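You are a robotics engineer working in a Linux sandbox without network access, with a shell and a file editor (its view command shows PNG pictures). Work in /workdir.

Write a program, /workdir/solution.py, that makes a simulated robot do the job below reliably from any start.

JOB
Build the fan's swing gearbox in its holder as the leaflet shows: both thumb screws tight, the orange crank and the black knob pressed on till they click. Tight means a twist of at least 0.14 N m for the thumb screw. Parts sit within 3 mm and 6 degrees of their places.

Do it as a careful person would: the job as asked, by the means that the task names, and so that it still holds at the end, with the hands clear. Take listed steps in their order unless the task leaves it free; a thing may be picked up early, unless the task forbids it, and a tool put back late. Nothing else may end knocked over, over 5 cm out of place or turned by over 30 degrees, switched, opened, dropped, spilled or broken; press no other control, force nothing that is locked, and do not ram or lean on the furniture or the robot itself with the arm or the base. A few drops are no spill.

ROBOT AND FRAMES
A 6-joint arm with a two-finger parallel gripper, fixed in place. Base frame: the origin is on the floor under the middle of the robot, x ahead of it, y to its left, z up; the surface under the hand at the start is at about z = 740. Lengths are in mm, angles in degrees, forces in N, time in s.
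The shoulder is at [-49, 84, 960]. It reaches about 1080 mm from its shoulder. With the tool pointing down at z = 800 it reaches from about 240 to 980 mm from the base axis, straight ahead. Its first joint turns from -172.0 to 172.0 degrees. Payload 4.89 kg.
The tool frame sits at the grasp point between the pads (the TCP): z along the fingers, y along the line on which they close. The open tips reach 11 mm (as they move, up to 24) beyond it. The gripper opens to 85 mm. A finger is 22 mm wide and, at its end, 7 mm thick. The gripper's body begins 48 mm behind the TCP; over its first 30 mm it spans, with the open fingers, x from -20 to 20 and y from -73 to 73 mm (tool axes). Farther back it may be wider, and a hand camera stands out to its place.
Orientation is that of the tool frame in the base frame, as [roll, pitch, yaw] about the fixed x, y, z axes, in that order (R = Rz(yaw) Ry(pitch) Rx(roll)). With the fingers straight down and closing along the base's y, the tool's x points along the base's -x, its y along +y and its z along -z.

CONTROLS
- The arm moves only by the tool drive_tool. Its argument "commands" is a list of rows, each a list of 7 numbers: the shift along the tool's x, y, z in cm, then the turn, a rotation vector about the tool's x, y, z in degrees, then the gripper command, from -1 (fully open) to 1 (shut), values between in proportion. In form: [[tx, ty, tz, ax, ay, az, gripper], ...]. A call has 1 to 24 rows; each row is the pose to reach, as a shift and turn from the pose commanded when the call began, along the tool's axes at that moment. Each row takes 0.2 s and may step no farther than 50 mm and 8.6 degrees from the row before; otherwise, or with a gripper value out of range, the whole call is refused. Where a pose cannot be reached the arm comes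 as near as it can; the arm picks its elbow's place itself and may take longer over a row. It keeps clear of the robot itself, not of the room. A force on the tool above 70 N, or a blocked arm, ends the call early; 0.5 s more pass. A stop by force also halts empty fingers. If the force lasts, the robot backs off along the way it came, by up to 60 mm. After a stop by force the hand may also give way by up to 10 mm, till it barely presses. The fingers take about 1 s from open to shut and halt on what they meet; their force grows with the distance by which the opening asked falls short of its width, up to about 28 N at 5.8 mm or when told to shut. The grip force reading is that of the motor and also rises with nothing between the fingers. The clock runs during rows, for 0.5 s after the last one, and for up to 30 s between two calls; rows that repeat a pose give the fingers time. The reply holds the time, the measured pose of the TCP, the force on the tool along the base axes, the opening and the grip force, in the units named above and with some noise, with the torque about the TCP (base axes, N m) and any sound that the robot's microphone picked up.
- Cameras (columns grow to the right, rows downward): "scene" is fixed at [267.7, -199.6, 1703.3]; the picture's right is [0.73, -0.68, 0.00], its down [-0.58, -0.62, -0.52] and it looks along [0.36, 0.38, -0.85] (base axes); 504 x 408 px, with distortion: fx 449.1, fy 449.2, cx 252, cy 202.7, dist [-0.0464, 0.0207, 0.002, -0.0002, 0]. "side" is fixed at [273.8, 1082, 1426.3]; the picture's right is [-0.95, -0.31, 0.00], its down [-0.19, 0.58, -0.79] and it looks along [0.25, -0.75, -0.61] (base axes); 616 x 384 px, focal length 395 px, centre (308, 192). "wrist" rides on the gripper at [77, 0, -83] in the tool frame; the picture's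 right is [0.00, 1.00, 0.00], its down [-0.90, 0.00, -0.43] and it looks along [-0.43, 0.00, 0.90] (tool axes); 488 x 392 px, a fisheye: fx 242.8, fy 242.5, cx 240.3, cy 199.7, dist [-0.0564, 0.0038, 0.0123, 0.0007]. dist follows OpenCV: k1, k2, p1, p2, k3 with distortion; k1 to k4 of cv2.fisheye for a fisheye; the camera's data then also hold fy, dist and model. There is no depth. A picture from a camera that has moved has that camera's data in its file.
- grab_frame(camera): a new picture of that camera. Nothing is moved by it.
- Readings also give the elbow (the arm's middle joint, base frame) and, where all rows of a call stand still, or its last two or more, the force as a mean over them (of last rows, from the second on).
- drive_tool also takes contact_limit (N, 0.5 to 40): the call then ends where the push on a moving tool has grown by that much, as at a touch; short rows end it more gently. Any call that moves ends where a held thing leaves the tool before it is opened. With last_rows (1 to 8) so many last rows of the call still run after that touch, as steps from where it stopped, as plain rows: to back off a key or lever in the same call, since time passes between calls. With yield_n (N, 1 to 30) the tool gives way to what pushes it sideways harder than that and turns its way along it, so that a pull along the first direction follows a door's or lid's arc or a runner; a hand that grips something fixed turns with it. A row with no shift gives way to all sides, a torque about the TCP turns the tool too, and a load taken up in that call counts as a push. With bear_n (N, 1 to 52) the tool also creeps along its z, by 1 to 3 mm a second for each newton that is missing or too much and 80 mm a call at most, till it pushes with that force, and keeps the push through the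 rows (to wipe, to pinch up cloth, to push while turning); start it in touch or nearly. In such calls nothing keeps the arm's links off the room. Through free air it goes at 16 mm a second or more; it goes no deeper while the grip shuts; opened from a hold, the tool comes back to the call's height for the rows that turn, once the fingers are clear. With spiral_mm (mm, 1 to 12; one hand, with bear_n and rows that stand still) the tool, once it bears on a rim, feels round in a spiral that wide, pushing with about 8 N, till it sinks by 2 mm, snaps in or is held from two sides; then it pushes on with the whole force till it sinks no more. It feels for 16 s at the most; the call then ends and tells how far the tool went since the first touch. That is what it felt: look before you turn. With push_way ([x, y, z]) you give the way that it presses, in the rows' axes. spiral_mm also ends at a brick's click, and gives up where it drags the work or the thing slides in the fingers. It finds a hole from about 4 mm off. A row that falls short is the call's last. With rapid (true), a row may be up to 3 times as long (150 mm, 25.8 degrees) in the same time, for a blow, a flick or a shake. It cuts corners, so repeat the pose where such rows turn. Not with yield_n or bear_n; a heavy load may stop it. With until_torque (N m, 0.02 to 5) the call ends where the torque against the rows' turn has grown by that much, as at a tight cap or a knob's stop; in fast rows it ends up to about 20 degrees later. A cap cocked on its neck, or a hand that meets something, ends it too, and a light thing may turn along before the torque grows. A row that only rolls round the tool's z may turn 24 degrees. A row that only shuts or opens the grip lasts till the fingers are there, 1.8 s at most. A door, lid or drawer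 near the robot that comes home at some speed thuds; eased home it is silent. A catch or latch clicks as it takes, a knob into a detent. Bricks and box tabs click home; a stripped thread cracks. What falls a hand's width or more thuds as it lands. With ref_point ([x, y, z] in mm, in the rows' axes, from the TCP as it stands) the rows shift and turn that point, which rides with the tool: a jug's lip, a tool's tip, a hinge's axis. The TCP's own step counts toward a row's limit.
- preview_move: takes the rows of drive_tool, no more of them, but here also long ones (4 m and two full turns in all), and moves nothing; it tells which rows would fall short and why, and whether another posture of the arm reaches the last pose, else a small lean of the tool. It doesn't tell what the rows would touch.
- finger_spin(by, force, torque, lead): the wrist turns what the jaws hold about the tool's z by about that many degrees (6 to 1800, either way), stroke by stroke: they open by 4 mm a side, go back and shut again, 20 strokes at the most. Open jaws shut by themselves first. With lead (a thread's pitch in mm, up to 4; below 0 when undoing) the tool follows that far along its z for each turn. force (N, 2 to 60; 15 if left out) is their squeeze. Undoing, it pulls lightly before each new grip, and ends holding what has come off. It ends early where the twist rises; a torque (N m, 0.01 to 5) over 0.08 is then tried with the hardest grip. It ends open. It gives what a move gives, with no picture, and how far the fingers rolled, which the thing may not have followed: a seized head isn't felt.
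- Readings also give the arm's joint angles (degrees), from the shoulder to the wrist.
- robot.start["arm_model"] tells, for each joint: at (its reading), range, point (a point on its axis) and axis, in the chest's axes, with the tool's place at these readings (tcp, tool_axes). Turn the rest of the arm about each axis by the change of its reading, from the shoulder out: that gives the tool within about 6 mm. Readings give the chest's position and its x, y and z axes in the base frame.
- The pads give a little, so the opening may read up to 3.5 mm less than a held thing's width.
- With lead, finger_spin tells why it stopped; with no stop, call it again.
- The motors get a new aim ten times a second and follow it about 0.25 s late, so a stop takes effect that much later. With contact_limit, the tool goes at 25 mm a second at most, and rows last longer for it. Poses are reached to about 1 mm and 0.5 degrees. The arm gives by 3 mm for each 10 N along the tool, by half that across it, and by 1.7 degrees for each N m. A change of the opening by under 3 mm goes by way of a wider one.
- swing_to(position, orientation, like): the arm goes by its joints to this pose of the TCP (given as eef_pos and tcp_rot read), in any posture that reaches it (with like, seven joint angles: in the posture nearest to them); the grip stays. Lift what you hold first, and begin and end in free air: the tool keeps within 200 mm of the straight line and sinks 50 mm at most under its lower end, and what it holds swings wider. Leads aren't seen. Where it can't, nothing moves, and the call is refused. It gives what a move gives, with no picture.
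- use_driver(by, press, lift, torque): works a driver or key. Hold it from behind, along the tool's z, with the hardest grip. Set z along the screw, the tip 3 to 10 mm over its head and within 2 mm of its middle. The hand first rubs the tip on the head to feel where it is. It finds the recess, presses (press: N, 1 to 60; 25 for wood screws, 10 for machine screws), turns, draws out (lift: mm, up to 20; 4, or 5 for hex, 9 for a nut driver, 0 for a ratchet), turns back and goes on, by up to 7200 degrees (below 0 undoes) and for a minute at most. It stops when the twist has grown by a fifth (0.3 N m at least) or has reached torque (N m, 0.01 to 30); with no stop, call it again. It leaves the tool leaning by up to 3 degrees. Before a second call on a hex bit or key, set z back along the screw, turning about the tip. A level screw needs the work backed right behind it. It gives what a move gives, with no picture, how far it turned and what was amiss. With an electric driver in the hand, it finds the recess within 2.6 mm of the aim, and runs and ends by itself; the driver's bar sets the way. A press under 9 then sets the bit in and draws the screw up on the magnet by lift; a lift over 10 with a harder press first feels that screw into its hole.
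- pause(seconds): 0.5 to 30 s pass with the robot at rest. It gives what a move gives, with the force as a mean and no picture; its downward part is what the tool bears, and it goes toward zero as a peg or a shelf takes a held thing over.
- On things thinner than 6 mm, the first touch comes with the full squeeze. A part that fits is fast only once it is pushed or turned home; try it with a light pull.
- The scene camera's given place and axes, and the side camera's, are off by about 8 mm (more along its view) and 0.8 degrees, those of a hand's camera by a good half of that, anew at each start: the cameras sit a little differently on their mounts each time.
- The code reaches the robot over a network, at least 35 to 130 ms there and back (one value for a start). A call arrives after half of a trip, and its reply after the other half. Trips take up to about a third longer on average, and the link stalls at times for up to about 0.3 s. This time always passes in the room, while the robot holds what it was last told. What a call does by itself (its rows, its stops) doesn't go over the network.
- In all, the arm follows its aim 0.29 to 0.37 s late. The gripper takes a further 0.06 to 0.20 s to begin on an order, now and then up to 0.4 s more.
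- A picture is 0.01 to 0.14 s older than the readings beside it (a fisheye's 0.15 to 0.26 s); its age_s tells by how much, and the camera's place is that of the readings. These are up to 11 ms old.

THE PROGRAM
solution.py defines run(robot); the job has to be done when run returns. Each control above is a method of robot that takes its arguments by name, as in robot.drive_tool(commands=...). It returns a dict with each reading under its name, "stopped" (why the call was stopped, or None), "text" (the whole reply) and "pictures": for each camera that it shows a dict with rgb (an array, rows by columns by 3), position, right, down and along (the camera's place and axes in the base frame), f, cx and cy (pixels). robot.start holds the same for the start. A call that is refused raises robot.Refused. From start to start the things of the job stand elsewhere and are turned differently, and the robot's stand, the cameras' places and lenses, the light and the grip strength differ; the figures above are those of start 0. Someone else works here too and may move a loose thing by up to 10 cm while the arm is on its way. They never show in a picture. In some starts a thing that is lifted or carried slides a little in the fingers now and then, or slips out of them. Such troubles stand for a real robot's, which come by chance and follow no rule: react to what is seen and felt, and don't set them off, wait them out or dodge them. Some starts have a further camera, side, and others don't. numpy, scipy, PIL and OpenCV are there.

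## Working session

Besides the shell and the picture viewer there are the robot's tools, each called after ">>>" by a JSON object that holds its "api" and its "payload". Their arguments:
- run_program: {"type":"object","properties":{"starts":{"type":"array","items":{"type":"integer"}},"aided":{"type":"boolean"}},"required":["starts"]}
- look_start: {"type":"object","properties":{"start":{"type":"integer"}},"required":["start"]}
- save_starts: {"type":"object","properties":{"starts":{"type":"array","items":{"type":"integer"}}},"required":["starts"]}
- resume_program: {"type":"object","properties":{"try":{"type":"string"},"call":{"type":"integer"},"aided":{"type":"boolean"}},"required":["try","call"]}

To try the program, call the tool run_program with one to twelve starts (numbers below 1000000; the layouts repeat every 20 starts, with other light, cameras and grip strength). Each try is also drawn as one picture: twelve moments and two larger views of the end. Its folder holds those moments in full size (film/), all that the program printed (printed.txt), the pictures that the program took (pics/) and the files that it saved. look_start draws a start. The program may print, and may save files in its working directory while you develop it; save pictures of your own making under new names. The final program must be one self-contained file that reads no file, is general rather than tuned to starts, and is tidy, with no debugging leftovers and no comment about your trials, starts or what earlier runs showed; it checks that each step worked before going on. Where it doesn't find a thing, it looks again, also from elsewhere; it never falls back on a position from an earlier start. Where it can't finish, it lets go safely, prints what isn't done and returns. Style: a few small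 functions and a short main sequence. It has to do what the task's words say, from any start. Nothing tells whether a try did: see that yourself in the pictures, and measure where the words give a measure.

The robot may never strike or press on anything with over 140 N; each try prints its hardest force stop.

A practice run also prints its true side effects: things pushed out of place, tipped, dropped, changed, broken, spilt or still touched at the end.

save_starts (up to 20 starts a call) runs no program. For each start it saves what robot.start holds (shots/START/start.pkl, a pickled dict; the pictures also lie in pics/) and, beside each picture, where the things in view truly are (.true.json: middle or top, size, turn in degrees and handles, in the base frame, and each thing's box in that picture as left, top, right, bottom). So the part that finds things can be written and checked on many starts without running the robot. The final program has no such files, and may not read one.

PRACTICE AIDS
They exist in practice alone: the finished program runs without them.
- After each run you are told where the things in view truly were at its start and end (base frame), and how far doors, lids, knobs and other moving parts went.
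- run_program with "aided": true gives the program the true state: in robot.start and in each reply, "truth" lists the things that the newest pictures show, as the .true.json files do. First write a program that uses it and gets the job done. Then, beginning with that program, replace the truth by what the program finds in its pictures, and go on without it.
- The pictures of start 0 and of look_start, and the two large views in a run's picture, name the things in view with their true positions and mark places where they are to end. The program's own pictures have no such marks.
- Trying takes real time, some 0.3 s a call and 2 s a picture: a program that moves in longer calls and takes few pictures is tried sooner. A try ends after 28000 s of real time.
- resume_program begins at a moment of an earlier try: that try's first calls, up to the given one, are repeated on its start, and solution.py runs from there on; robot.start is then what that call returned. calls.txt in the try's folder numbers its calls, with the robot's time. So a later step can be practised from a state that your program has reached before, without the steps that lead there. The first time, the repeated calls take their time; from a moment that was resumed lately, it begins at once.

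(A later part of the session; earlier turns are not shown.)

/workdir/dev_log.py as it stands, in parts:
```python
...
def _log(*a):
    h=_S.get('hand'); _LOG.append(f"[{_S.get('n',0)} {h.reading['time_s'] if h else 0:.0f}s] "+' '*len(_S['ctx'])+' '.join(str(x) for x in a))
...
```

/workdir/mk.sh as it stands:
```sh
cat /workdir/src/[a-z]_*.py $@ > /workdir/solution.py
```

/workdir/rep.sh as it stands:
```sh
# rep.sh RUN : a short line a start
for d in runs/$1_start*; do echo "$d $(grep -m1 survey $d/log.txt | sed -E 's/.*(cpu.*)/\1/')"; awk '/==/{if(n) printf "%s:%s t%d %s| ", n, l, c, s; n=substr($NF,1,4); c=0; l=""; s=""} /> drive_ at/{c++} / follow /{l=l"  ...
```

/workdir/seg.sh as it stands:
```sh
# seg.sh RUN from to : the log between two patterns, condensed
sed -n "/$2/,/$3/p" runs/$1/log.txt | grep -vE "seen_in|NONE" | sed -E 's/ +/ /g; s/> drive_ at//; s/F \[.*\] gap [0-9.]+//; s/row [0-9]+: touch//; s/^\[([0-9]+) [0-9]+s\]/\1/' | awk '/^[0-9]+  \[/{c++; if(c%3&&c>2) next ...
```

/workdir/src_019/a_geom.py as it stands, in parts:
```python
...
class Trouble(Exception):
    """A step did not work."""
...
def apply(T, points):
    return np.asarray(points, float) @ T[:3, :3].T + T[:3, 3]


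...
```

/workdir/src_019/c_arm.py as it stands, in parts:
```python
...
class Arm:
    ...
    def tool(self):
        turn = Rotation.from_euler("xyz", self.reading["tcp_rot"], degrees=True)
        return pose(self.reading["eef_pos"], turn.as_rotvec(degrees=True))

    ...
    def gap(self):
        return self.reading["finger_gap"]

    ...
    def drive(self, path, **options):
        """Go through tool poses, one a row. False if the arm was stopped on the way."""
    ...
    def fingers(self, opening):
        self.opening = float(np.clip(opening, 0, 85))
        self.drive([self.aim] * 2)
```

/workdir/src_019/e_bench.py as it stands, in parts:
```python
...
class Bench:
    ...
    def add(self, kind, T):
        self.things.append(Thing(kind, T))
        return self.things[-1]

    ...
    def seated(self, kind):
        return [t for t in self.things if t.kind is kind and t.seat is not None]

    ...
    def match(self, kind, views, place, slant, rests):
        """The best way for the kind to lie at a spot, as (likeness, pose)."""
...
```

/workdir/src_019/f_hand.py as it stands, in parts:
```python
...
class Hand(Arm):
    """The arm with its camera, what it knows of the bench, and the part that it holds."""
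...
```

>>> {"api": "run_program", "payload": {"starts": [36,37,38,41,43,45,47,48,49,140], "aided": true}}

```text
start 36: the program ran to its end; ended at 1095 s after 498 calls; force stops 0; side effects: none; picture: runs/020_start36/film.png
truly, at the start (base frame, mm): gear case middle [150.0, 708.0, 759.0], turned -2.0 degrees; brass bush middle [25.0, 674.0, 746.0], turned -139.0 degrees; brass bush middle [284.0, 962.0, 746.0], turned 149.0 degrees; worm saddle middle [259.0, 565.0, 750.0], turned 159.0 degrees; worm saddle middle [36.0, 774.0, 750.0], turned -147.0 degrees; large gear middle [173.0, 511.0, 767.0], turned -154.0 degrees; clutch spindle middle [545.0, 516.0, 780.0], turned -45.0 degrees; worm wheel middle [337.0, 398.0, 743.0], turned 175.0 degrees; clutch collar middle [430.0, 680.0, 743.0], turned -37.0 degrees; gear sleeve middle [261.0, 478.0, 747.0], turned -54.0 degrees; worm shaft middle [120.0, 884.0, 756.0], turned -45.0 degrees; gearbox cover middle [44.0, 957.0, 746.0], turned -114.0 degrees; thumb screw middle [450.0, 644.0, 755.0], turned -43.0 degrees; thumb screw middle [461.0, 500.0, 755.0], turned -157.0 degrees; pull knob middle [317.0, 765.0, 751.0], turned -112.0 degrees; swing crank middle [578.0, 378.0, 749.0], turned -58.0 degrees
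truly, at the end (base frame, mm): gear case middle [328.0, 610.0, 769.0], turned -45.0 degrees; worm saddle middle [285.0, 611.0, 778.0], turned -45.0 degrees; worm saddle middle [323.0, 649.0, 778.0], turned -45.0 degrees; large gear middle [337.0, 596.0, 783.0], turned -133.0 degrees; clutch spindle middle [318.0, 615.0, 787.0], turned -44.0 degrees; worm wheel middle [318.0, 615.0, 776.0], turned -134.0 degrees; clutch collar middle [318.0, 615.0, 783.0], turned -31.0 degrees; gear sleeve middle [337.0, 597.0, 779.0], turned 5.0 degrees; worm shaft middle [304.0, 631.0, 776.0], turned -45.0 degrees; gearbox cover middle [326.0, 609.0, 794.0], turned -46.0 degrees; thumb screw middle [290.0, 644.0, 794.0], turned -87.0 degrees; thumb screw middle [362.0, 572.0, 794.0], turned 164.0 degrees; pull knob middle [318.0, 615.0, 819.0], turned -111.0 degrees; swing crank middle [337.0, 597.0, 809.0], turned -45.0 degrees; leaflet middle [565.0, 756.0, 873.0], turned -40.0 degrees
Trying to fit the brass bush: it is not where it was seen.

start 37: the program ran to its end; ended at 1058 s after 483 calls; force stops 0; side effects: none; picture: runs/020_start37/film.png
truly, at the start (base frame, mm): gear case middle [841.0, 220.0, 759.0], turned -86.0 degrees; worm saddle middle [428.0, 471.0, 750.0], turned -144.0 degrees; worm saddle middle [654.0, 486.0, 750.0], turned -38.0 degrees; large gear middle [682.0, -92.0, 767.0], turned 164.0 degrees; clutch spindle middle [800.0, -20.0, 780.0], turned -90.0 degrees; worm wheel middle [549.0, 237.0, 743.0], turned -74.0 degrees; clutch collar middle [477.0, -10.0, 743.0], turned 26.0 degrees; worm shaft middle [760.0, 541.0, 756.0], turned -90.0 degrees; gearbox cover middle [657.0, 379.0, 746.0], turned 162.0 degrees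; thumb screw middle [855.0, 125.0, 755.0], turned 44.0 degrees; thumb screw middle [868.0, -93.0, 755.0], turned 73.0 degrees; pull knob middle [545.0, 90.0, 751.0], turned 60.0 degrees; swing crank middle [640.0, 175.0, 749.0], turned -58.0 degrees
truly, at the end (base frame, mm): gear case middle [713.0, 200.0, 769.0], turned -90.0 degrees; worm saddle middle [683.0, 231.0, 778.0], turned -90.0 degrees; worm saddle middle [736.0, 231.0, 778.0], turned 90.0 degrees; large gear middle [710.0, 184.0, 783.0], turned 138.0 degrees; clutch spindle middle [710.0, 210.0, 787.0], turned -81.0 degrees; worm wheel middle [710.0, 210.0, 776.0], turned -23.0 degrees; clutch collar middle [710.0, 211.0, 783.0], turned -7.0 degrees; worm shaft middle [709.0, 231.0, 776.0], turned -90.0 degrees; gearbox cover middle [710.0, 200.0, 794.0], turned -90.0 degrees; thumb screw middle [710.0, 251.0, 794.0], turned -3.0 degrees; thumb screw middle [710.0, 149.0, 794.0], turned 31.0 degrees; pull knob middle [710.0, 211.0, 819.0], turned 66.0 degrees; swing crank middle [710.0, 184.0, 809.0], turned -89.0 degrees; leaflet middle [1026.0, 183.0, 873.0], turned -89.0 degrees

start 38: the program ran to its end; ended at 1008 s after 464 calls; force stops 0; side effects: none; picture: runs/020_start38/film.png
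truly, at the start (base frame, mm): gear case middle [572.0, 613.0, 759.0], turned 55.0 degrees; worm saddle middle [564.0, 288.0, 750.0], turned 30.0 degrees; worm saddle middle [791.0, 558.0, 750.0], turned -149.0 degrees; large gear middle [822.0, 325.0, 767.0], turned 111.0 degrees; clutch spindle middle [850.0, 30.0, 780.0], turned -90.0 degrees; worm wheel middle [752.0, 58.0, 743.0], turned 167.0 degrees; clutch collar middle [758.0, 128.0, 743.0], turned -131.0 degrees; gear sleeve middle [622.0, -95.0, 747.0], turned -73.0 degrees; worm shaft middle [810.0, 591.0, 756.0], turned -90.0 degrees; gearbox cover middle [673.0, 474.0, 746.0], turned -5.0 degrees; thumb screw middle [662.0, 238.0, 755.0], turned 132.0 degrees; thumb screw middle [655.0, 17.0, 755.0], turned -21.0 degrees; pull knob middle [627.0, 126.0, 751.0], turned 78.0 degrees; swing crank middle [689.0, 361.0, 749.0], turned -37.0 degrees
truly, at the end (base frame, mm): gear case middle [763.0, 250.0, 769.0], turned -90.0 degrees; worm saddle middle [733.0, 281.0, 778.0], turned 90.0 degrees; worm saddle middle [786.0, 281.0, 778.0], turned -90.0 degrees; large gear middle [760.0, 234.0, 783.0], turned 132.0 degrees; clutch spindle middle [761.0, 260.0, 787.0], turned -83.0 degrees; worm wheel middle [760.0, 261.0, 776.0], turned -146.0 degrees; clutch collar middle [760.0, 261.0, 783.0], turned -74.0 degrees; gear sleeve middle [761.0, 234.0, 779.0], turned -118.0 degrees; worm shaft middle [759.0, 281.0, 776.0], turned -89.0 degrees; gearbox cover middle [761.0, 250.0, 794.0], turned -90.0 degrees; thumb screw middle [760.0, 301.0, 794.0], turned 99.0 degrees; thumb screw middle [760.0, 199.0, 794.0], turned -63.0 degrees; pull knob middle [761.0, 260.0, 819.0], turned 74.0 degrees; swing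 crank middle [761.0, 233.0, 809.0], turned -90.0 degrees; leaflet middle [1033.0, 286.0, 873.0], turned -86.0 degrees

start 41: the program ran to its end; ended at 1018 s after 468 calls; force stops 0; side effects: none; picture: runs/020_start41/film.png
truly, at the start (base frame, mm): gear case middle [24.0, 570.0, 759.0], turned -66.0 degrees; brass bush middle [367.0, 787.0, 746.0], turned -17.0 degrees; brass bush middle [6.0, 887.0, 746.0], turned -71.0 degrees; worm saddle middle [282.0, 903.0, 750.0], turned 105.0 degrees; worm saddle middle [128.0, 747.0, 750.0], turned -56.0 degrees; large gear middle [380.0, 421.0, 767.0], turned 64.0 degrees; clutch spindle middle [474.0, 587.0, 780.0], turned -45.0 degrees; worm wheel middle [233.0, 560.0, 743.0], turned -66.0 degrees; clutch collar middle [426.0, 380.0, 743.0], turned 64.0 degrees; gear sleeve middle [462.0, 471.0, 747.0], turned -55.0 degrees; worm shaft middle [49.0, 955.0, 756.0], turned -45.0 degrees; gearbox cover middle [213.0, 859.0, 756.0], turned 143.0 degrees; thumb screw middle [348.0, 656.0, 755.0], turned 104.0 degrees; thumb screw middle [342.0, 491.0, 755.0], turned -23.0 degrees; pull knob middle [370.0, 735.0, 751.0], turned -70.0 degrees; swing crank middle [262.0, 388.0, 749.0], turned -89.0 degrees
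truly, at the end (base frame, mm): gear case middle [257.0, 681.0, 769.0], turned -45.0 degrees; brass bush middle [266.0, 667.0, 760.0], turned 1.0 degrees; brass bush middle [247.0, 686.0, 760.0], turned -79.0 degrees; worm saddle middle [214.0, 681.0, 778.0], turned 135.0 degrees; worm saddle middle [252.0, 719.0, 778.0], turned -45.0 degrees; large gear middle [266.0, 667.0, 783.0], turned 76.0 degrees; clutch spindle middle [248.0, 686.0, 787.0], turned -41.0 degrees; worm wheel middle [247.0, 686.0, 776.0], turned -11.0 degrees; gear sleeve middle [266.0, 667.0, 779.0], turned -94.0 degrees; worm shaft middle [232.0, 700.0, 776.0], turned -45.0 degrees; gearbox cover middle [254.0, 679.0, 794.0], turned -45.0 degrees; thumb screw middle [291.0, 643.0, 794.0], turned 57.0 degrees; thumb screw middle [218.0, 715.0, 794.0], turned -68.0 degrees; pull knob middle [247.0, 686.0, 819.0], turned -66.0 degrees; swing crank middle [266.0, 667.0, 809.0], turned -45.0 degrees; leaflet middle [493.0, 893.0, 873.0], turned -39.0 degrees

start 43: the program ran to its end; ended at 1050 s after 479 calls; force stops 0; side effects: none; picture: runs/020_start43/film.png
truly, at the start (base frame, mm): gear case middle [195.0, 564.0, 759.0], turned -111.0 degrees; brass bush middle [253.0, 633.0, 746.0], turned -112.0 degrees; brass bush middle [174.0, 791.0, 746.0], turned 99.0 degrees; worm saddle middle [113.0, 815.0, 750.0], turned 25.0 degrees; worm saddle middle [88.0, 772.0, 750.0], turned -114.0 degrees; large gear middle [323.0, 707.0, 777.0], turned 56.0 degrees; clutch spindle middle [580.0, 551.0, 780.0], turned -45.0 degrees; worm wheel middle [450.0, 734.0, 743.0], turned -19.0 degrees; clutch collar middle [284.0, 716.0, 743.0], turned -144.0 degrees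; gear sleeve middle [389.0, 516.0, 747.0], turned -23.0 degrees; worm shaft middle [155.0, 920.0, 756.0], turned -45.0 degrees; gearbox cover middle [385.0, 781.0, 746.0], turned -134.0 degrees; thumb screw middle [473.0, 549.0, 755.0], turned -171.0 degrees; thumb screw middle [527.0, 671.0, 755.0], turned 168.0 degrees; pull knob middle [450.0, 462.0, 751.0], turned 87.0 degrees; swing crank middle [383.0, 445.0, 749.0], turned 97.0 degrees
truly, at the end (base frame, mm): gear case middle [363.0, 646.0, 769.0], turned -45.0 degrees; brass bush middle [373.0, 632.0, 760.0], turned -76.0 degrees; brass bush middle [354.0, 650.0, 760.0], turned 99.0 degrees; worm saddle middle [358.0, 684.0, 778.0], turned 135.0 degrees; worm saddle middle [321.0, 646.0, 778.0], turned -45.0 degrees; large gear middle [373.0, 632.0, 783.0], turned 60.0 degrees; clutch spindle middle [354.0, 650.0, 787.0], turned -47.0 degrees; worm wheel middle [354.0, 650.0, 776.0], turned 20.0 degrees; clutch collar middle [354.0, 650.0, 783.0], turned -154.0 degrees; gear sleeve middle [373.0, 632.0, 779.0], turned 32.0 degrees; worm shaft middle [339.0, 665.0, 776.0], turned -45.0 degrees; gearbox cover middle [361.0, 643.0, 794.0], turned -45.0 degrees; thumb screw middle [397.0, 608.0, 794.0], turned 158.0 degrees; thumb screw middle [325.0, 680.0, 794.0], turned 130.0 degrees; pull knob middle [354.0, 650.0, 819.0], turned 82.0 degrees; swing crank middle [373.0, 632.0, 809.0], turned -45.0 degrees
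Trying to fit the gear case: it slipped out of the fingers.

start 45: the program ran to its end; ended at 1130 s after 501 calls; force stops 0; side effects: none; picture: runs/020_start45/film.png
truly, at the start (base frame, mm): gear case middle [171.0, 556.0, 759.0], turned 42.0 degrees; brass bush middle [499.0, 547.0, 746.0], turned -82.0 degrees; brass bush middle [431.0, 573.0, 746.0], turned -32.0 degrees; worm saddle middle [249.0, 608.0, 750.0], turned 4.0 degrees; worm saddle middle [95.0, 863.0, 750.0], turned 96.0 degrees; large gear middle [204.0, 664.0, 767.0], turned -122.0 degrees; clutch spindle middle [580.0, 551.0, 780.0], turned -45.0 degrees; worm wheel middle [446.0, 532.0, 743.0], turned 52.0 degrees; clutch collar middle [722.0, 496.0, 743.0], turned -97.0 degrees; gear sleeve middle [512.0, 364.0, 747.0], turned -91.0 degrees; worm shaft middle [155.0, 920.0, 756.0], turned -45.0 degrees; gearbox cover middle [1.0, 599.0, 746.0], turned -40.0 degrees; thumb screw middle [671.0, 538.0, 755.0], turned 59.0 degrees; thumb screw middle [333.0, 391.0, 755.0], turned 87.0 degrees; pull knob middle [390.0, 800.0, 751.0], turned 108.0 degrees; swing crank middle [436.0, 753.0, 749.0], turned -146.0 degrees
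truly, at the end (base frame, mm): gear case middle [363.0, 646.0, 769.0], turned -45.0 degrees; worm saddle middle [320.0, 646.0, 778.0], turned 135.0 degrees; worm saddle middle [357.0, 683.0, 778.0], turned 135.0 degrees; large gear middle [373.0, 632.0, 783.0], turned -108.0 degrees; clutch spindle middle [354.0, 651.0, 787.0], turned -41.0 degrees; worm wheel middle [354.0, 651.0, 776.0], turned 113.0 degrees; worm shaft middle [339.0, 664.0, 776.0], turned -45.0 degrees; gearbox cover middle [361.0, 644.0, 794.0], turned -44.0 degrees; thumb screw middle [324.0, 679.0, 794.0], turned 137.0 degrees; thumb screw middle [397.0, 608.0, 794.0], turned 46.0 degrees; pull knob middle [354.0, 651.0, 819.0], turned 101.0 degrees; swing crank middle [373.0, 632.0, 809.0], turned -45.0 degrees; leaflet middle [593.0, 856.0, 873.0], turned -42.0 degrees
Trying to fit the gear case: it slipped out of the fingers.

start 47: the program ran to its end; ended at 1023 s after 466 calls; force stops 0; side effects: none; picture: runs/020_start47/film.png
truly, at the start (base frame, mm): gear case middle [504.0, 543.0, 759.0], turned 160.0 degrees; brass bush middle [567.0, 147.0, 746.0], turned 36.0 degrees; brass bush middle [411.0, 249.0, 746.0], turned -86.0 degrees; worm saddle middle [586.0, 421.0, 750.0], turned 108.0 degrees; worm saddle middle [659.0, 744.0, 750.0], turned 16.0 degrees; large gear middle [556.0, -48.0, 767.0], turned -116.0 degrees; clutch spindle middle [700.0, 80.0, 780.0], turned -90.0 degrees; worm wheel middle [725.0, 395.0, 743.0], turned -95.0 degrees; clutch collar middle [624.0, 438.0, 743.0], turned 22.0 degrees; gear sleeve middle [408.0, 155.0, 747.0], turned 7.0 degrees; worm shaft middle [660.0, 641.0, 756.0], turned -90.0 degrees; gearbox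 cover middle [724.0, 274.0, 746.0], turned -2.0 degrees; thumb screw middle [516.0, 205.0, 755.0], turned 3.0 degrees; thumb screw middle [484.0, 156.0, 755.0], turned 134.0 degrees; pull knob middle [524.0, 408.0, 751.0], turned 130.0 degrees; swing crank middle [608.0, 82.0, 749.0], turned 31.0 degrees
truly, at the end (base frame, mm): gear case middle [613.0, 300.0, 769.0], turned -90.0 degrees; brass bush middle [610.0, 310.0, 760.0], turned 37.0 degrees; brass bush middle [610.0, 283.0, 760.0], turned -74.0 degrees; worm saddle middle [636.0, 331.0, 778.0], turned 91.0 degrees; worm saddle middle [583.0, 330.0, 778.0], turned 90.0 degrees; large gear middle [610.0, 283.0, 783.0], turned -142.0 degrees; clutch spindle middle [610.0, 310.0, 787.0], turned -90.0 degrees; worm wheel middle [610.0, 310.0, 776.0], turned -89.0 degrees; clutch collar middle [610.0, 310.0, 783.0], turned 53.0 degrees; gear sleeve middle [611.0, 284.0, 779.0], turned 59.0 degrees; worm shaft middle [610.0, 331.0, 776.0], turned -90.0 degrees; gearbox cover middle [610.0, 300.0, 794.0], turned -89.0 degrees; thumb screw middle [610.0, 351.0, 794.0], turned -37.0 degrees; thumb screw middle [610.0, 249.0, 794.0], turned 94.0 degrees; pull knob middle [610.0, 310.0, 819.0], turned 134.0 degrees; swing crank middle [610.0, 283.0, 809.0], turned -89.0 degrees

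start 48: the program ran to its end; ended at 1007 s after 464 calls; force stops 0; side effects: none; picture: runs/020_start48/film.png
truly, at the start (base frame, mm): gear case middle [143.0, 591.0, 759.0], turned 9.0 degrees; brass bush middle [184.0, 687.0, 746.0], turned 116.0 degrees; brass bush middle [492.0, 513.0, 746.0], turned -166.0 degrees; worm saddle middle [128.0, 727.0, 750.0], turned -57.0 degrees; worm saddle middle [356.0, 865.0, 750.0], turned 106.0 degrees; large gear middle [506.0, 343.0, 767.0], turned -87.0 degrees; clutch spindle middle [580.0, 481.0, 780.0], turned -45.0 degrees; worm wheel middle [277.0, 295.0, 743.0], turned 32.0 degrees; clutch collar middle [242.0, 642.0, 743.0], turned 54.0 degrees; gear sleeve middle [298.0, 511.0, 747.0], turned -67.0 degrees; worm shaft middle [155.0, 849.0, 756.0], turned -45.0 degrees; gearbox cover middle [407.0, 662.0, 752.0], turned 93.0 degrees; thumb screw middle [570.0, 531.0, 760.0], turned 120.0 degrees; thumb screw middle [504.0, 442.0, 755.0], turned 22.0 degrees; pull knob middle [446.0, 750.0, 751.0], turned -50.0 degrees; swing crank middle [423.0, 406.0, 749.0], turned 110.0 degrees
truly, at the end (base frame, mm): gear case middle [363.0, 575.0, 769.0], turned -45.0 degrees; brass bush middle [372.0, 562.0, 760.0], turned 129.0 degrees; brass bush middle [354.0, 580.0, 760.0], turned -162.0 degrees; worm saddle middle [358.0, 613.0, 778.0], turned -45.0 degrees; worm saddle middle [320.0, 576.0, 778.0], turned 135.0 degrees; large gear middle [372.0, 562.0, 783.0], turned -110.0 degrees; clutch spindle middle [354.0, 580.0, 787.0], turned -42.0 degrees; worm wheel middle [354.0, 580.0, 776.0], turned 21.0 degrees; clutch collar middle [353.0, 580.0, 783.0], turned 86.0 degrees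; gear sleeve middle [372.0, 562.0, 779.0], turned -120.0 degrees; worm shaft middle [339.0, 594.0, 776.0], turned -45.0 degrees; gearbox cover middle [361.0, 573.0, 794.0], turned -44.0 degrees; thumb screw middle [324.0, 609.0, 794.0], turned 70.0 degrees; thumb screw middle [397.0, 537.0, 794.0], turned -27.0 degrees; pull knob middle [354.0, 580.0, 819.0], turned -47.0 degrees; swing crank middle [372.0, 562.0, 809.0], turned -45.0 degrees

start 49: the program ran to its end; ended at 1048 s after 473 calls; force stops 0; side effects: none; picture: runs/020_start49/film.png
truly, at the start (base frame, mm): gear case middle [607.0, 738.0, 759.0], turned 162.0 degrees; brass bush middle [871.0, 422.0, 746.0], turned 116.0 degrees; brass bush middle [625.0, 294.0, 746.0], turned 24.0 degrees; worm saddle middle [571.0, 515.0, 750.0], turned 169.0 degrees; worm saddle middle [896.0, 662.0, 750.0], turned -144.0 degrees; large gear middle [662.0, 71.0, 767.0], turned 31.0 degrees; clutch spindle middle [800.0, 130.0, 780.0], turned -90.0 degrees; worm wheel middle [821.0, 301.0, 743.0], turned -166.0 degrees; clutch collar middle [732.0, 188.0, 743.0], turned -117.0 degrees; gear sleeve middle [863.0, 119.0, 747.0], turned 100.0 degrees; worm shaft middle [760.0, 691.0, 756.0], turned -90.0 degrees; gearbox cover middle [534.0, 327.0, 746.0], turned -107.0 degrees; thumb screw middle [676.0, 202.0, 755.0], turned -132.0 degrees; thumb screw middle [879.0, 154.0, 755.0], turned 8.0 degrees; pull knob middle [607.0, 59.0, 751.0], turned 174.0 degrees; swing crank middle [500.0, 111.0, 749.0], turned 18.0 degrees
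truly, at the end (base frame, mm): gear case middle [713.0, 350.0, 769.0], turned -90.0 degrees; brass bush middle [710.0, 334.0, 760.0], turned -165.0 degrees; brass bush middle [710.0, 360.0, 760.0], turned 18.0 degrees; worm saddle middle [736.0, 381.0, 778.0], turned -90.0 degrees; worm saddle middle [683.0, 381.0, 778.0], turned -90.0 degrees; large gear middle [710.0, 334.0, 783.0], turned 28.0 degrees; clutch spindle middle [710.0, 360.0, 787.0], turned -94.0 degrees; worm wheel middle [710.0, 360.0, 776.0], turned -121.0 degrees; clutch collar middle [710.0, 360.0, 783.0], turned -61.0 degrees; gear sleeve middle [710.0, 334.0, 779.0], turned 119.0 degrees; worm shaft middle [709.0, 381.0, 776.0], turned -90.0 degrees; gearbox cover middle [710.0, 351.0, 794.0], turned -90.0 degrees; thumb screw middle [710.0, 299.0, 794.0], turned -177.0 degrees; thumb screw middle [710.0, 401.0, 794.0], turned -22.0 degrees; pull knob middle [710.0, 360.0, 819.0], turned 169.0 degrees; swing crank middle [710.0, 334.0, 809.0], turned -89.0 degrees

start 140: the program ran to its end; ended at 1040 s after 484 calls; force stops 0; side effects: none; picture: runs/020_start140/film.png
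truly, at the start (base frame, mm): gear case middle [441.0, 519.0, 759.0], turned 129.0 degrees; brass bush middle [723.0, 156.0, 746.0], turned -82.0 degrees; brass bush middle [361.0, 199.0, 746.0], turned -68.0 degrees; worm saddle middle [611.0, 528.0, 750.0], turned -69.0 degrees; worm saddle middle [587.0, 616.0, 750.0], turned -35.0 degrees; large gear middle [498.0, 225.0, 767.0], turned 86.0 degrees; clutch spindle middle [700.0, 30.0, 780.0], turned -90.0 degrees; worm wheel middle [834.0, 76.0, 743.0], turned 34.0 degrees; clutch collar middle [610.0, 377.0, 743.0], turned -71.0 degrees; gear sleeve middle [772.0, -116.0, 747.0], turned 51.0 degrees; worm shaft middle [660.0, 591.0, 756.0], turned -90.0 degrees; gearbox cover middle [547.0, 687.0, 746.0], turned -168.0 degrees; thumb screw middle [466.0, 47.0, 755.0], turned 175.0 degrees; thumb screw middle [625.0, -7.0, 755.0], turned -27.0 degrees; pull knob middle [470.0, 329.0, 751.0], turned -22.0 degrees; swing crank middle [492.0, 158.0, 749.0], turned 53.0 degrees
truly, at the end (base frame, mm): gear case middle [613.0, 250.0, 769.0], turned -90.0 degrees; worm saddle middle [584.0, 281.0, 778.0], turned -90.0 degrees; worm saddle middle [637.0, 281.0, 778.0], turned 90.0 degrees; large gear middle [611.0, 234.0, 783.0], turned 120.0 degrees; clutch spindle middle [610.0, 260.0, 787.0], turned -80.0 degrees; worm wheel middle [610.0, 260.0, 776.0], turned 51.0 degrees; clutch collar middle [610.0, 260.0, 783.0], turned -40.0 degrees; worm shaft middle [609.0, 281.0, 776.0], turned -90.0 degrees; gearbox cover middle [611.0, 250.0, 794.0], turned -90.0 degrees; thumb screw middle [610.0, 301.0, 794.0], turned 138.0 degrees; thumb screw middle [610.0, 199.0, 794.0], turned -72.0 degrees; pull knob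 middle [610.0, 260.0, 819.0], turned -22.0 degrees; swing crank middle [611.0, 234.0, 809.0], turned -91.0 degrees; leaflet middle [891.0, 356.0, 873.0], turned -93.0 degrees
```

```bash
cd /workdir && sh rep.sh 020
```

```text
runs/020_start140 cpu 58
case: .78 .76 t1 | bush: .02 .89 .89 t1 | bush: .83 .84 t1 | sadd: .71 .69 t1 | sadd: .66 .64 t1 | spin: .63 .67 t1 | gear: .68 .70 t3 | slee: .90 .87 t2 | whee: .65 .77 t1 | shaf: .64 .49 t1 | coll: .90 .87 t2 | cove: .75 .78 t1 | scre: .84 .88 t1 | scre: .89 .88 t1 | knob: .81 .83 t1 | cran: .79 .80 t1 
runs/020_start36 cpu 59
case: .82 .80 t1 | bush: .85 .87 t3 | bush: .83 .56 t0 | bush: .05 .57 .66 t0 | bush: .79 .81 t4 | sadd: .67 .69 t1 | sadd: .72 .72 t1 | spin: .64 .62 t1 | gear: .73 .73 t1 | slee: .89 .91 t2 | whee: .70 .68 t1 | shaf: .64 .61 t1 | coll: .88 .86 t2 | cove: .78 .80 t1 | scre: .88 .89 t4 | scre: .89 .87 t1 | knob: .73 .73 t1 | cran: .78 .78 t1 
runs/020_start37 cpu 58
case: .72 .72 t1 | bush: .76 .82 t3 | bush: .79 .81 t1 | sadd: .65 .66 t1 | sadd: .72 .70 t1 | spin: .64 .69 t1 | gear: .74 .74 t1 | slee: .83 .86 t2 | whee: .74 .73 t1 | shaf: .53 .52 t1 | coll: .89 .87 t2 | cove: .73 .73 t1 | scre: .78 .83 t3 | scre: .92 .91 t3 | knob: .81 .82 t1 | cran: .75 .76 t0 | cran: .78 .80 t1 
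runs/020_start38 cpu 60
case: .73 .73 t1 | bush: .83 .85 t1 | bush: .85 .88 t1 | sadd: .58 .63 t1 | sadd: .71 .73 t1 | spin: .67 .68 t1 | gear: .73 .76 t1 | slee: .89 .92 t2 | whee: .69 .78 t1 | shaf: .54 .55 t1 | coll: .89 .87 t2 | cove: .75 .75 t1 | scre: .88 .87 t3 | scre: .92 .90 t4 | knob: .80 .78 t1 | cran: .73 .75 t1 
runs/020_start41 cpu 76
case: .73 .72 t1 | bush: .86 .88 t3 | bush: .87 .87 t3 | sadd: .71 .69 t1 | sadd: .69 .69 t1 | spin: .62 .64 t1 | gear: .66 .67 t1 | slee: .02 .88 .89 t2 | whee: .66 .77 t1 | shaf: .63 .61 t1 | coll: .90 .87 t2 | cove: .79 .77 t1 | scre: .82 .80 t1 | scre: .88 .88 t1 | knob: .83 .84 t1 | cran: .82 .81 t1 
runs/020_start43 cpu 59
case: .75 .74 t1 | case: .21 .75 .73 t1 | bush: .93 .91 t3 | bush: .87 .89 t1 | sadd: .67 .68 t1 | sadd: .73 .75 t1 | spin: .63 .62 t1 | gear: .63 .58 t1 | slee: .82 .86 t2 | whee: .67 .75 t1 | shaf: .50 .60 t1 | coll: .90 .88 t2 | cove: .74 .74 t1 | scre: .90 .88 t3 | scre: .90 .88 t1 | knob: .84 .82 t1 | cran: .77 .80 t1 
runs/020_start45 cpu 68
case: .83 .80 t1 | case: -0.09 .82 .79 t1 | bush: .85 .87 t1 | bush: .04 .87 .88 t3 | sadd: .69 .72 t1 | sadd: .68 .67 t1 | spin: .61 .63 t1 | gear: .67 .72 t1 | slee: .84 .89 t2 | whee: .74 .64 t1 | shaf: .66 .63 t1 | coll: .91 .91 t2 | cove: .76 .76 t1 | scre: .90 .86 t1 | scre: .71 .70 t0 | scre: .66 .72 t2 | knob: .86 .87 t1 | cran: .79 .78 t1 
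runs/020_start47 cpu 59
case: .77 .75 t1 | bush: .71 .80 t3 | bush: .83 .89 t3 | sadd: .68 .66 t1 | sadd: .66 .70 t1 | spin: .66 .67 t1 | gear: .72 .72 t1 | slee: .84 .83 t2 | whee: .74 .77 t1 | shaf: .54 .54 t1 | coll: .90 .88 t2 | cove: .76 .76 t1 | scre: .78 .84 t3 | scre: .90 .90 t1 | knob: .76 .79 t1 | cran: .72 .73 t1 
runs/020_start48 cpu 58
case: .80 .78 t1 | bush: .79 .88 t1 | bush: .82 .83 t3 | sadd: .69 .68 t1 | sadd: .74 .73 t1 | spin: .61 .64 t1 | gear: .65 .70 t1 | slee: .90 .90 t2 | whee: .71 .77 t1 | shaf: .52 .51 t1 | coll: .91 .91 t2 | cove: .75 .73 t1 | scre: .87 .87 t1 | scre: .75 .77 t1 | knob: .85 .86 t1 | cran: .81 .82 t1 
runs/020_start49 cpu 66
case: .79 .76 t1 | bush: .82 .84 t1 | bush: .80 .83 t1 | sadd: .65 .67 t1 | sadd: .48 .60 t3 | spin: .68 .69 t1 | gear: .67 .72 t1 | slee: .87 .86 t2 | whee: .69 .79 t1 | shaf: .54 .49 t1 | coll: .89 .87 t2 | cove: .01 .75 .78 t1 | scre: .82 .76 t4 | scre: .87 .87 t1 | knob: .84 .82 t1 | cran: .78 .79 t1 
```

View /workdir/runs/020_start45/film.png

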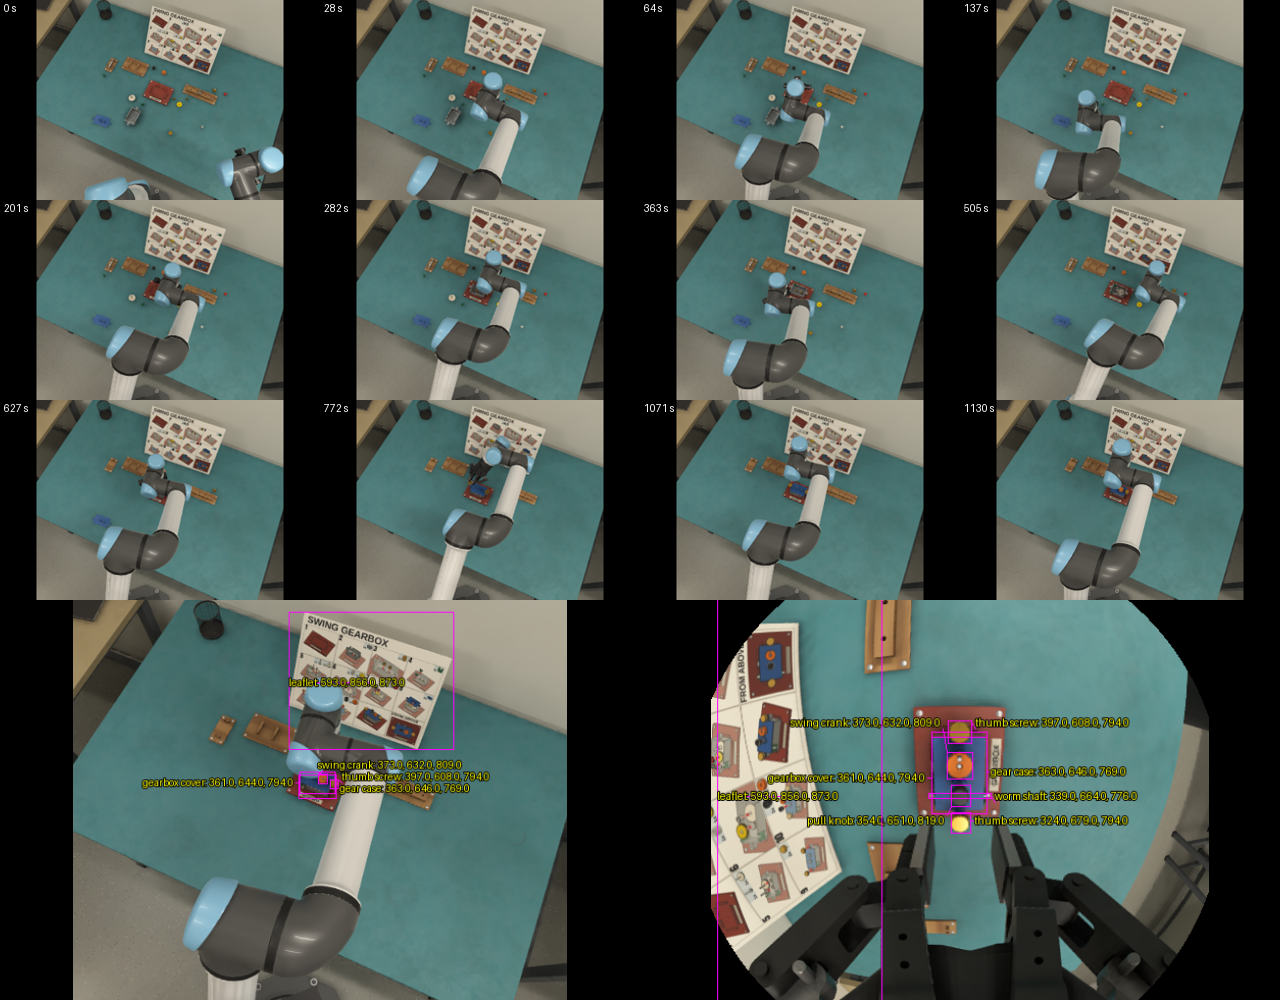

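```bash
cd /workdir && for s in 43 45; do sed -n '/== gear case/,/== brass/p' runs/020_start$s/log.txt | grep -vE "seen_in" | cut -c1-190 | head -14; done; grep -B1 -A3 "left the" runs/016_start21/log.txt | cut -c1-190; echo; sh seg.sh 020_start36 "== brass" "== worm saddle" | sed -n 12,40p
```

```text
[39 71s]  == gear case
[43 109s]   follow v20 0.75 err [-0.4  0.  -0. ] tilt 0/0 yaw -112/-111 
[43 109s]   discover v20 gear case NONE cpu 15
[45 128s]   follow v21 0.74 err [-0.3  0.1 -0. ] tilt 0/0 yaw -112/-111 
[49 136s]  take v22 w 56 gap 56.3 gf 43.5 lean 0 tip [ 0.3 -0.1 17.5] err [-0.3  0.1 -0. ] tilt 0/0 yaw -112/-111 
[49 136s]   choose_end v22 drop 0.0 final True head -180 lean 0 
[50 136s]     > drive_ at [ -65.11 -133.93   24.8 ] err [29.  28.5 34.8] tilt 0/0 yaw -96/-113 F [1.7, 0.5, -0.9] gap 0.0   row 8: the held thing left the tool
[51 140s]   TROUBLE put it slipped out of the fingers gap 0.0
[51 140s]  == gear case
[55 145s]   follow v24 0.21 err [29.  28.5 34.8] tilt 0/0 yaw -96/-113 
[55 145s]   discover v24 gear case err [-0.6 -0.7 -0. ] tilt 0/0 yaw -113/-113 cpu 14
[59 166s]   follow v26 0.75 err [-0.5 -0.6 -0. ] tilt 0/0 yaw -113/-113 
[59 166s]   discover v26 gear case NONE cpu 13
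[61 183s]   follow v27 0.73 err [-0.4 -0.5 -0. ] tilt 0/0 yaw -113/-113 
[41 73s]  == gear case
[45 110s]   follow v21 0.83 err [-0.  -0.7 -0.3] tilt 0/0 yaw 41/42 
[45 110s]   discover v21 gear case NONE cpu 14
[47 130s]   follow v22 0.80 err [ 0.  -0.6 -0.3] tilt 0/0 yaw 41/42 
[51 137s]  take v23 w 56 gap 56.0 gf 42.6 lean 0 tip [-0.   0.1 16.8] err [ 0.   0.4 -0.3] tilt 0/0 yaw 41/41 
[51 137s]   choose_end v23 drop 0.0 final True head -0 lean 0 
[52 137s]     > drive_ at [ 10.03 -89.51  25.9 ] err [69.8 25.1 35.6] tilt 0/0 yaw -6/24 F [0.0, -0.5, -0.4] gap 0.0   row 13: the held thing left the tool
[53 142s]   TROUBLE put it slipped out of the fingers gap 0.0
[53 142s]  == gear case
[57 149s]   follow v25 -0.09 err [69.8 25.1 35.6] tilt 0/0 yaw -6/24 
[57 149s]   discover v25 gear case err [-0.5 -0.9 -0.3] tilt 0/0 yaw 24/24 cpu 14
[61 171s]   follow v27 0.82 err [ 0.2 -0.7 -0.3] tilt 0/0 yaw 24/24 
[61 171s]   discover v27 gear case NONE cpu 13
[63 190s]   follow v28 0.79 err [ 0.2 -0.6 -0.3] tilt 0/0 yaw 24/24 
[283 483s]   TROUBLE put it slipped out of the fingers
[284 483s]     > drive_  F [1.4, 0.3, -0.9] gap 0.1   row 1: the held thing left the tool
[284 483s]   TROUBLE locate the way is not free
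[288 489s]   follow v71 0.14 err [-1.   0.9 34.6] tilt 0/0 
[288 489s]   discover v71 clutch spindle err [ 0.8 -0.2 -0.6] tilt 0/0 
--
[338 570s]   choose_end v89 drop 0.0 final True head 33 lean 0 
[339 570s]     > drive_ at [83.32 41.28 79.1 ] err [42.1 65.  89.5] tilt 0/180 F [0.6, -0.2, -0.5] gap 0.0   row 18: the held thing left the tool
[339 574s]   TROUBLE put it slipped out of the fingers
[343 580s]   follow v91 0.33 err [42.1 65.  89.5] tilt 0/180 
[343 580s]   discover v91 gear sleeve err [-0.2 -0.2  0.4] tilt 0/180 

83 is_seated v32 True err [-0.2 0.4 -0.1] tilt 0/0 
83 == brass bush
88 follow v34 0.83 err [-0. -0.5 -0.1] tilt 0/0 
91 follow v35 0.56 err [ -8. -82.5 -0.1] tilt 0/0 
91 TROUBLE take it is not where it was seen gap 11.9
91 == brass bush
96 follow v37 0.05 err [ -8. -82.5 -0.1] tilt 0/0 
96 discover v37 brass bush err [-0. -0.7 -0.1] tilt 0/0 
100 follow v39 0.57 err [ 0.1 -0.6 -0.1] tilt 0/0 
103 follow v40 0.66 err [ 0.1 -0.5 -0.1] tilt 0/0 
107 take v41 w 11.7 gap 11.8 gf 26.0 lean 45 tip [-3.1 -0.6 8.6] err [ 1.1 -0.5 -0.1] tilt 0/0 
107 choose_end v41 drop 0.0 final False head 116 lean 45 
107 == brass bush
107 choose_end v41 drop 0.0 final False head 116 lean 45 
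109  [-180.41 -60.13 -10. ] err [-0.2 -0.6 -0.1] tilt 0/0  
111 set_down v41 
115 follow v43 0.79 err [ 0.1 -0.4 -0.1] tilt 0/0 
117 follow v44 0.81 err [ 0.1 -0.3 -0.1] tilt 0/0 
121 take v45 w 11.7 gap 11.7 gf 26.3 lean 0 tip [-0.3 -0. 7.8] err [ 1.1 -0.3 -0.1] tilt 0/1 
121 choose_end v45 drop 0.0 final True head 140 lean 0 
125 measure_grip v47 None mid [-0.32 -0.01 25.72] err [ 0.1 -0.5 -0.3] tilt 0/1 
125 choose_end v47 drop 0.0 final True head 140 lean 0 
128  [16.47 0.3 8.3 ] err [ 0.4 -0.2 0.2] tilt 0/1  
129  [16.48 0.1 6.6 ] err [ 0.2 -0.3 -0.5] tilt 0/1  
130  [16.27 0.17 4.1 ] err [ 0.1 -0.1 -0. ] tilt 0/1  
130 lower v47 True drop 0.0 
134 is_seated v48 True err [ 0.1 -0.3 -0.1] tilt 0/0 
134 == worm saddle
```

```bash
cd /workdir && cat > dev_drop.py <<'EOF'

# fault injection: open the fingers in mid carry
_rng=np.random.default_rng()
_P=1.0; _LATE=0.0
def print(*a): _log('PRINT',*a); (a[0].startswith('Not done') or 'Trace' in a[0] or 'File' in a[0]) and __import__('builtins').print(*a)
_drive=Hand.drive; _done=set()
def _d(s,path,**o):
    if s.held and _S['ctx'][-1:]==['put'] and len(path)>8 and not o:
        key=(s.held.kind.name,len(s.bench.seated(s.held.kind)))
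        if key not in _done:
            _done.add(key)
            if _rng.random()<_P:
                k=int(_rng.integers(2,len(path))) if _rng.random()<_LATE else int(_rng.integers(2,7))
                _drive(s,path[:k]); t=s.held; s.held=None; s.fingers(s.width+8); s.drive([s.aim]*4)
                _log('DROPPED',t.kind.name,'from',round(apply(t.pose,t.kind.solid.points)[:,2].min()-s.bench.table))
                s.drive(path[k:k+3]); t.pose=s.tool@s.grip
                raise Trouble('it slipped out of the fingers')
    return _drive(s,path,**o)
Hand.drive=_d
EOF
cat > rep2.sh <<'EOF'
# rep2.sh RUN : per part, what happened
for d in runs/$1_start*; do echo "$d $(tail -1 $d/log.txt)"; awk '/==/{m=substr($NF,1,4); if(m!=n) printf "\n  %s:", m; else printf " |"; n=m; c=0} /DROPPED/{printf " D%s",$NF} / take v/{match($0,/lean [0-9]+/); l=substr($0,RSTART+5,RLENGTH-5); match($0,/tilt [0-9]+\/[0-9]+/); printf " T%s@%s", substr($0,RSTART+5,RLENGTH-5),l} /> drive_ at/{c++} / set_down v/{printf " sd"} /TROUBLE/&&!/slipped/{s=$0; sub(/.*TROUBLE /,"",s); sub(/ gap.*/,"",s); printf " <%s>",s} /SLID/{printf " SLID"} /is_seated/{printf " %s(t%d)",$5,c} END{print ""}' $d/log.txt | tr -d '\n' | sed 's/True/ok/g'; echo; done
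EOF
sh mk.sh dev_log.py dev_drop.py; python -c "import solution"
```

```text
(no output)
```

>>> {"api": "run_program", "payload": {"starts": [50,51,52,53], "aided": true}}

```text
start 50: the program ran to its end; ended at 2061 s after 977 calls; force stops 0; side effects: none; picture: runs/021_start50/film.png
truly, at the start (base frame, mm): gear case middle [131.0, 715.0, 759.0], turned -156.0 degrees; brass bush middle [456.0, 542.0, 746.0], turned 160.0 degrees; brass bush middle [40.0, 902.0, 746.0], turned -119.0 degrees; worm saddle middle [134.0, 873.0, 750.0], turned -95.0 degrees; worm saddle middle [23.0, 862.0, 750.0], turned -156.0 degrees; large gear middle [314.0, 483.0, 767.0], turned 137.0 degrees; clutch spindle middle [545.0, 587.0, 780.0], turned -45.0 degrees; worm wheel middle [179.0, 609.0, 743.0], turned 119.0 degrees; clutch collar middle [560.0, 666.0, 743.0], turned 123.0 degrees; gear sleeve middle [448.0, 491.0, 747.0], turned -122.0 degrees; worm shaft middle [120.0, 955.0, 756.0], turned -45.0 degrees; gearbox cover middle [388.0, 758.0, 752.0], turned 43.0 degrees; thumb screw middle [688.0, 548.0, 755.0], turned 98.0 degrees; thumb screw middle [430.0, 459.0, 755.0], turned -53.0 degrees; pull knob middle [436.0, 701.0, 751.0], turned 56.0 degrees; swing crank middle [223.0, 477.0, 749.0], turned -31.0 degrees
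truly, at the end (base frame, mm): gear case middle [328.0, 681.0, 769.0], turned -45.0 degrees; brass bush middle [319.0, 686.0, 760.0], turned -117.0 degrees; worm saddle middle [285.0, 682.0, 778.0], turned -45.0 degrees; worm saddle middle [323.0, 719.0, 778.0], turned -45.0 degrees; large gear middle [337.0, 668.0, 783.0], turned 109.0 degrees; clutch spindle middle [319.0, 686.0, 787.0], turned -71.0 degrees; worm wheel middle [318.0, 686.0, 776.0], turned 140.0 degrees; worm shaft middle [304.0, 701.0, 776.0], turned -45.0 degrees; gearbox cover middle [325.0, 679.0, 794.0], turned -45.0 degrees; thumb screw middle [290.0, 715.0, 794.0], turned -150.0 degrees; thumb screw middle [362.0, 643.0, 794.0], turned 55.0 degrees; pull knob middle [319.0, 686.0, 819.0], turned 16.0 degrees; swing crank middle [337.0, 667.0, 809.0], turned -44.0 degrees; leaflet middle [536.0, 899.0, 873.0], turned -46.0 degrees

start 51: the program ran to its end; ended at 1683 s after 798 calls; force stops 0; side effects: none; picture: runs/021_start51/film.png
truly, at the start (base frame, mm): gear case middle [891.0, 611.0, 759.0], turned 144.0 degrees; brass bush middle [581.0, 504.0, 746.0], turned 22.0 degrees; worm saddle middle [638.0, 85.0, 750.0], turned -83.0 degrees; worm saddle middle [499.0, 306.0, 750.0], turned 169.0 degrees; large gear middle [706.0, 254.0, 777.0], turned -29.0 degrees; clutch spindle middle [800.0, -20.0, 780.0], turned -90.0 degrees; worm wheel middle [706.0, -170.0, 743.0], turned -150.0 degrees; clutch collar middle [798.0, 115.0, 743.0], turned 140.0 degrees; gear sleeve middle [798.0, 294.0, 747.0], turned 112.0 degrees; worm shaft middle [760.0, 541.0, 756.0], turned -90.0 degrees; gearbox cover middle [673.0, 654.0, 746.0], turned 166.0 degrees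; thumb screw middle [893.0, -78.0, 755.0], turned -17.0 degrees; thumb screw middle [608.0, 15.0, 755.0], turned -45.0 degrees; pull knob middle [621.0, 234.0, 751.0], turned 155.0 degrees; swing crank middle [504.0, 58.0, 749.0], turned -81.0 degrees
truly, at the end (base frame, mm): gear case middle [713.0, 200.0, 769.0], turned -90.0 degrees; worm saddle middle [737.0, 231.0, 778.0], turned 90.0 degrees; worm saddle middle [684.0, 231.0, 778.0], turned -90.0 degrees; large gear middle [711.0, 183.0, 783.0], turned 9.0 degrees; clutch spindle middle [711.0, 210.0, 787.0], turned 137.0 degrees; worm wheel middle [710.0, 210.0, 776.0], turned 172.0 degrees; clutch collar middle [710.0, 210.0, 783.0], turned -165.0 degrees; gear sleeve middle [711.0, 183.0, 779.0], turned 157.0 degrees; worm shaft middle [709.0, 231.0, 776.0], turned -90.0 degrees; gearbox cover middle [711.0, 200.0, 794.0], turned -91.0 degrees; thumb screw middle [710.0, 149.0, 794.0], turned -48.0 degrees; thumb screw middle [710.0, 251.0, 794.0], turned 140.0 degrees; pull knob middle [711.0, 210.0, 819.0], turned 146.0 degrees; swing crank middle [711.0, 183.0, 809.0], turned -91.0 degrees; leaflet middle [1011.0, 234.0, 873.0], turned -89.0 degrees

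start 52: the program ran to its end; ended at 572 s after 267 calls; force stops 0; side effects: none; picture: runs/021_start52/film.png
truly, at the start (base frame, mm): gear case middle [120.0, 638.0, 759.0], turned -139.0 degrees; brass bush middle [198.0, 746.0, 746.0], turned -64.0 degrees; worm saddle middle [67.0, 984.0, 750.0], turned 126.0 degrees; worm saddle middle [362.0, 932.0, 750.0], turned 32.0 degrees; large gear middle [309.0, 620.0, 767.0], turned 111.0 degrees; clutch spindle middle [580.0, 622.0, 780.0], turned -45.0 degrees; worm wheel middle [342.0, 482.0, 743.0], turned 97.0 degrees; clutch collar middle [406.0, 590.0, 743.0], turned 19.0 degrees; gear sleeve middle [646.0, 501.0, 747.0], turned 51.0 degrees; worm shaft middle [155.0, 990.0, 756.0], turned -45.0 degrees; gearbox cover middle [-32.0, 722.0, 746.0], turned -19.0 degrees; thumb screw middle [501.0, 468.0, 755.0], turned -60.0 degrees; thumb screw middle [354.0, 398.0, 755.0], turned 66.0 degrees; pull knob middle [276.0, 790.0, 751.0], turned -125.0 degrees; swing crank middle [395.0, 860.0, 749.0], turned 43.0 degrees
truly, at the end (base frame, mm): gear case middle [363.0, 716.0, 769.0], turned -45.0 degrees; brass bush middle [372.0, 702.0, 760.0], turned -31.0 degrees; brass bush middle [353.0, 720.0, 760.0], turned 167.0 degrees; worm saddle middle [358.0, 753.0, 778.0], turned 136.0 degrees; worm saddle middle [357.0, 1008.0, 744.0], turned -147.0 degrees; large gear middle [309.0, 620.0, 767.0], turned 111.0 degrees; clutch spindle middle [580.0, 622.0, 780.0], turned -45.0 degrees; worm wheel middle [342.0, 482.0, 743.0], turned 97.0 degrees; clutch collar middle [406.0, 590.0, 743.0], turned 19.0 degrees; gear sleeve middle [646.0, 501.0, 747.0], turned 51.0 degrees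; worm shaft middle [155.0, 990.0, 756.0], turned -45.0 degrees; gearbox cover middle [-32.0, 722.0, 746.0], turned -19.0 degrees; thumb screw middle [501.0, 468.0, 755.0], turned -60.0 degrees; thumb screw middle [354.0, 398.0, 755.0], turned 66.0 degrees; pull knob middle [276.0, 790.0, 751.0], turned -125.0 degrees; swing crank middle [395.0, 860.0, 749.0], turned 43.0 degrees
Not done: could not fit the worm saddle. Parts still to be fitted: worm saddle, clutch spindle, large gear, gear sleeve, worm wheel, worm shaft, clutch collar, gearbox cover, thumb screw, pull knob, swing crank.

start 53: the program ran to its end; ended at 1606 s after 787 calls; force stops 0; side effects: none; picture: runs/021_start53/film.png
truly, at the start (base frame, mm): gear case middle [506.0, 402.0, 759.0], turned -41.0 degrees; brass bush middle [454.0, 261.0, 746.0], turned -109.0 degrees; brass bush middle [841.0, 536.0, 746.0], turned 50.0 degrees; worm saddle middle [507.0, 690.0, 750.0], turned 79.0 degrees; worm saddle middle [461.0, 513.0, 750.0], turned -110.0 degrees; large gear middle [553.0, 43.0, 767.0], turned 89.0 degrees; clutch spindle middle [750.0, 80.0, 780.0], turned -90.0 degrees; worm wheel middle [648.0, -53.0, 743.0], turned 66.0 degrees; clutch collar middle [742.0, 365.0, 743.0], turned 84.0 degrees; gear sleeve middle [605.0, -75.0, 747.0], turned 176.0 degrees; worm shaft middle [710.0, 641.0, 756.0], turned -90.0 degrees; gearbox cover middle [636.0, 493.0, 746.0], turned -102.0 degrees; thumb screw middle [826.0, 252.0, 755.0], turned -103.0 degrees; thumb screw middle [834.0, 131.0, 755.0], turned -110.0 degrees; pull knob middle [784.0, 351.0, 751.0], turned -93.0 degrees; swing crank middle [660.0, 175.0, 749.0], turned -151.0 degrees
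truly, at the end (base frame, mm): gear case middle [663.0, 300.0, 769.0], turned -90.0 degrees; large gear middle [661.0, 284.0, 783.0], turned 66.0 degrees; clutch spindle middle [661.0, 310.0, 787.0], turned -81.0 degrees; worm wheel middle [660.0, 310.0, 776.0], turned 36.0 degrees; clutch collar middle [660.0, 310.0, 783.0], turned 120.0 degrees; gear sleeve middle [661.0, 284.0, 779.0], turned -92.0 degrees; worm shaft middle [661.0, 331.0, 776.0], turned -91.0 degrees; gearbox cover middle [661.0, 300.0, 794.0], turned -90.0 degrees; thumb screw middle [660.0, 249.0, 794.0], turned -142.0 degrees; thumb screw middle [660.0, 351.0, 794.0], turned 169.0 degrees; pull knob middle [661.0, 310.0, 819.0], turned -99.0 degrees; swing crank middle [661.0, 284.0, 809.0], turned -89.0 degrees; leaflet middle [968.0, 418.0, 873.0], turned -89.0 degrees
```

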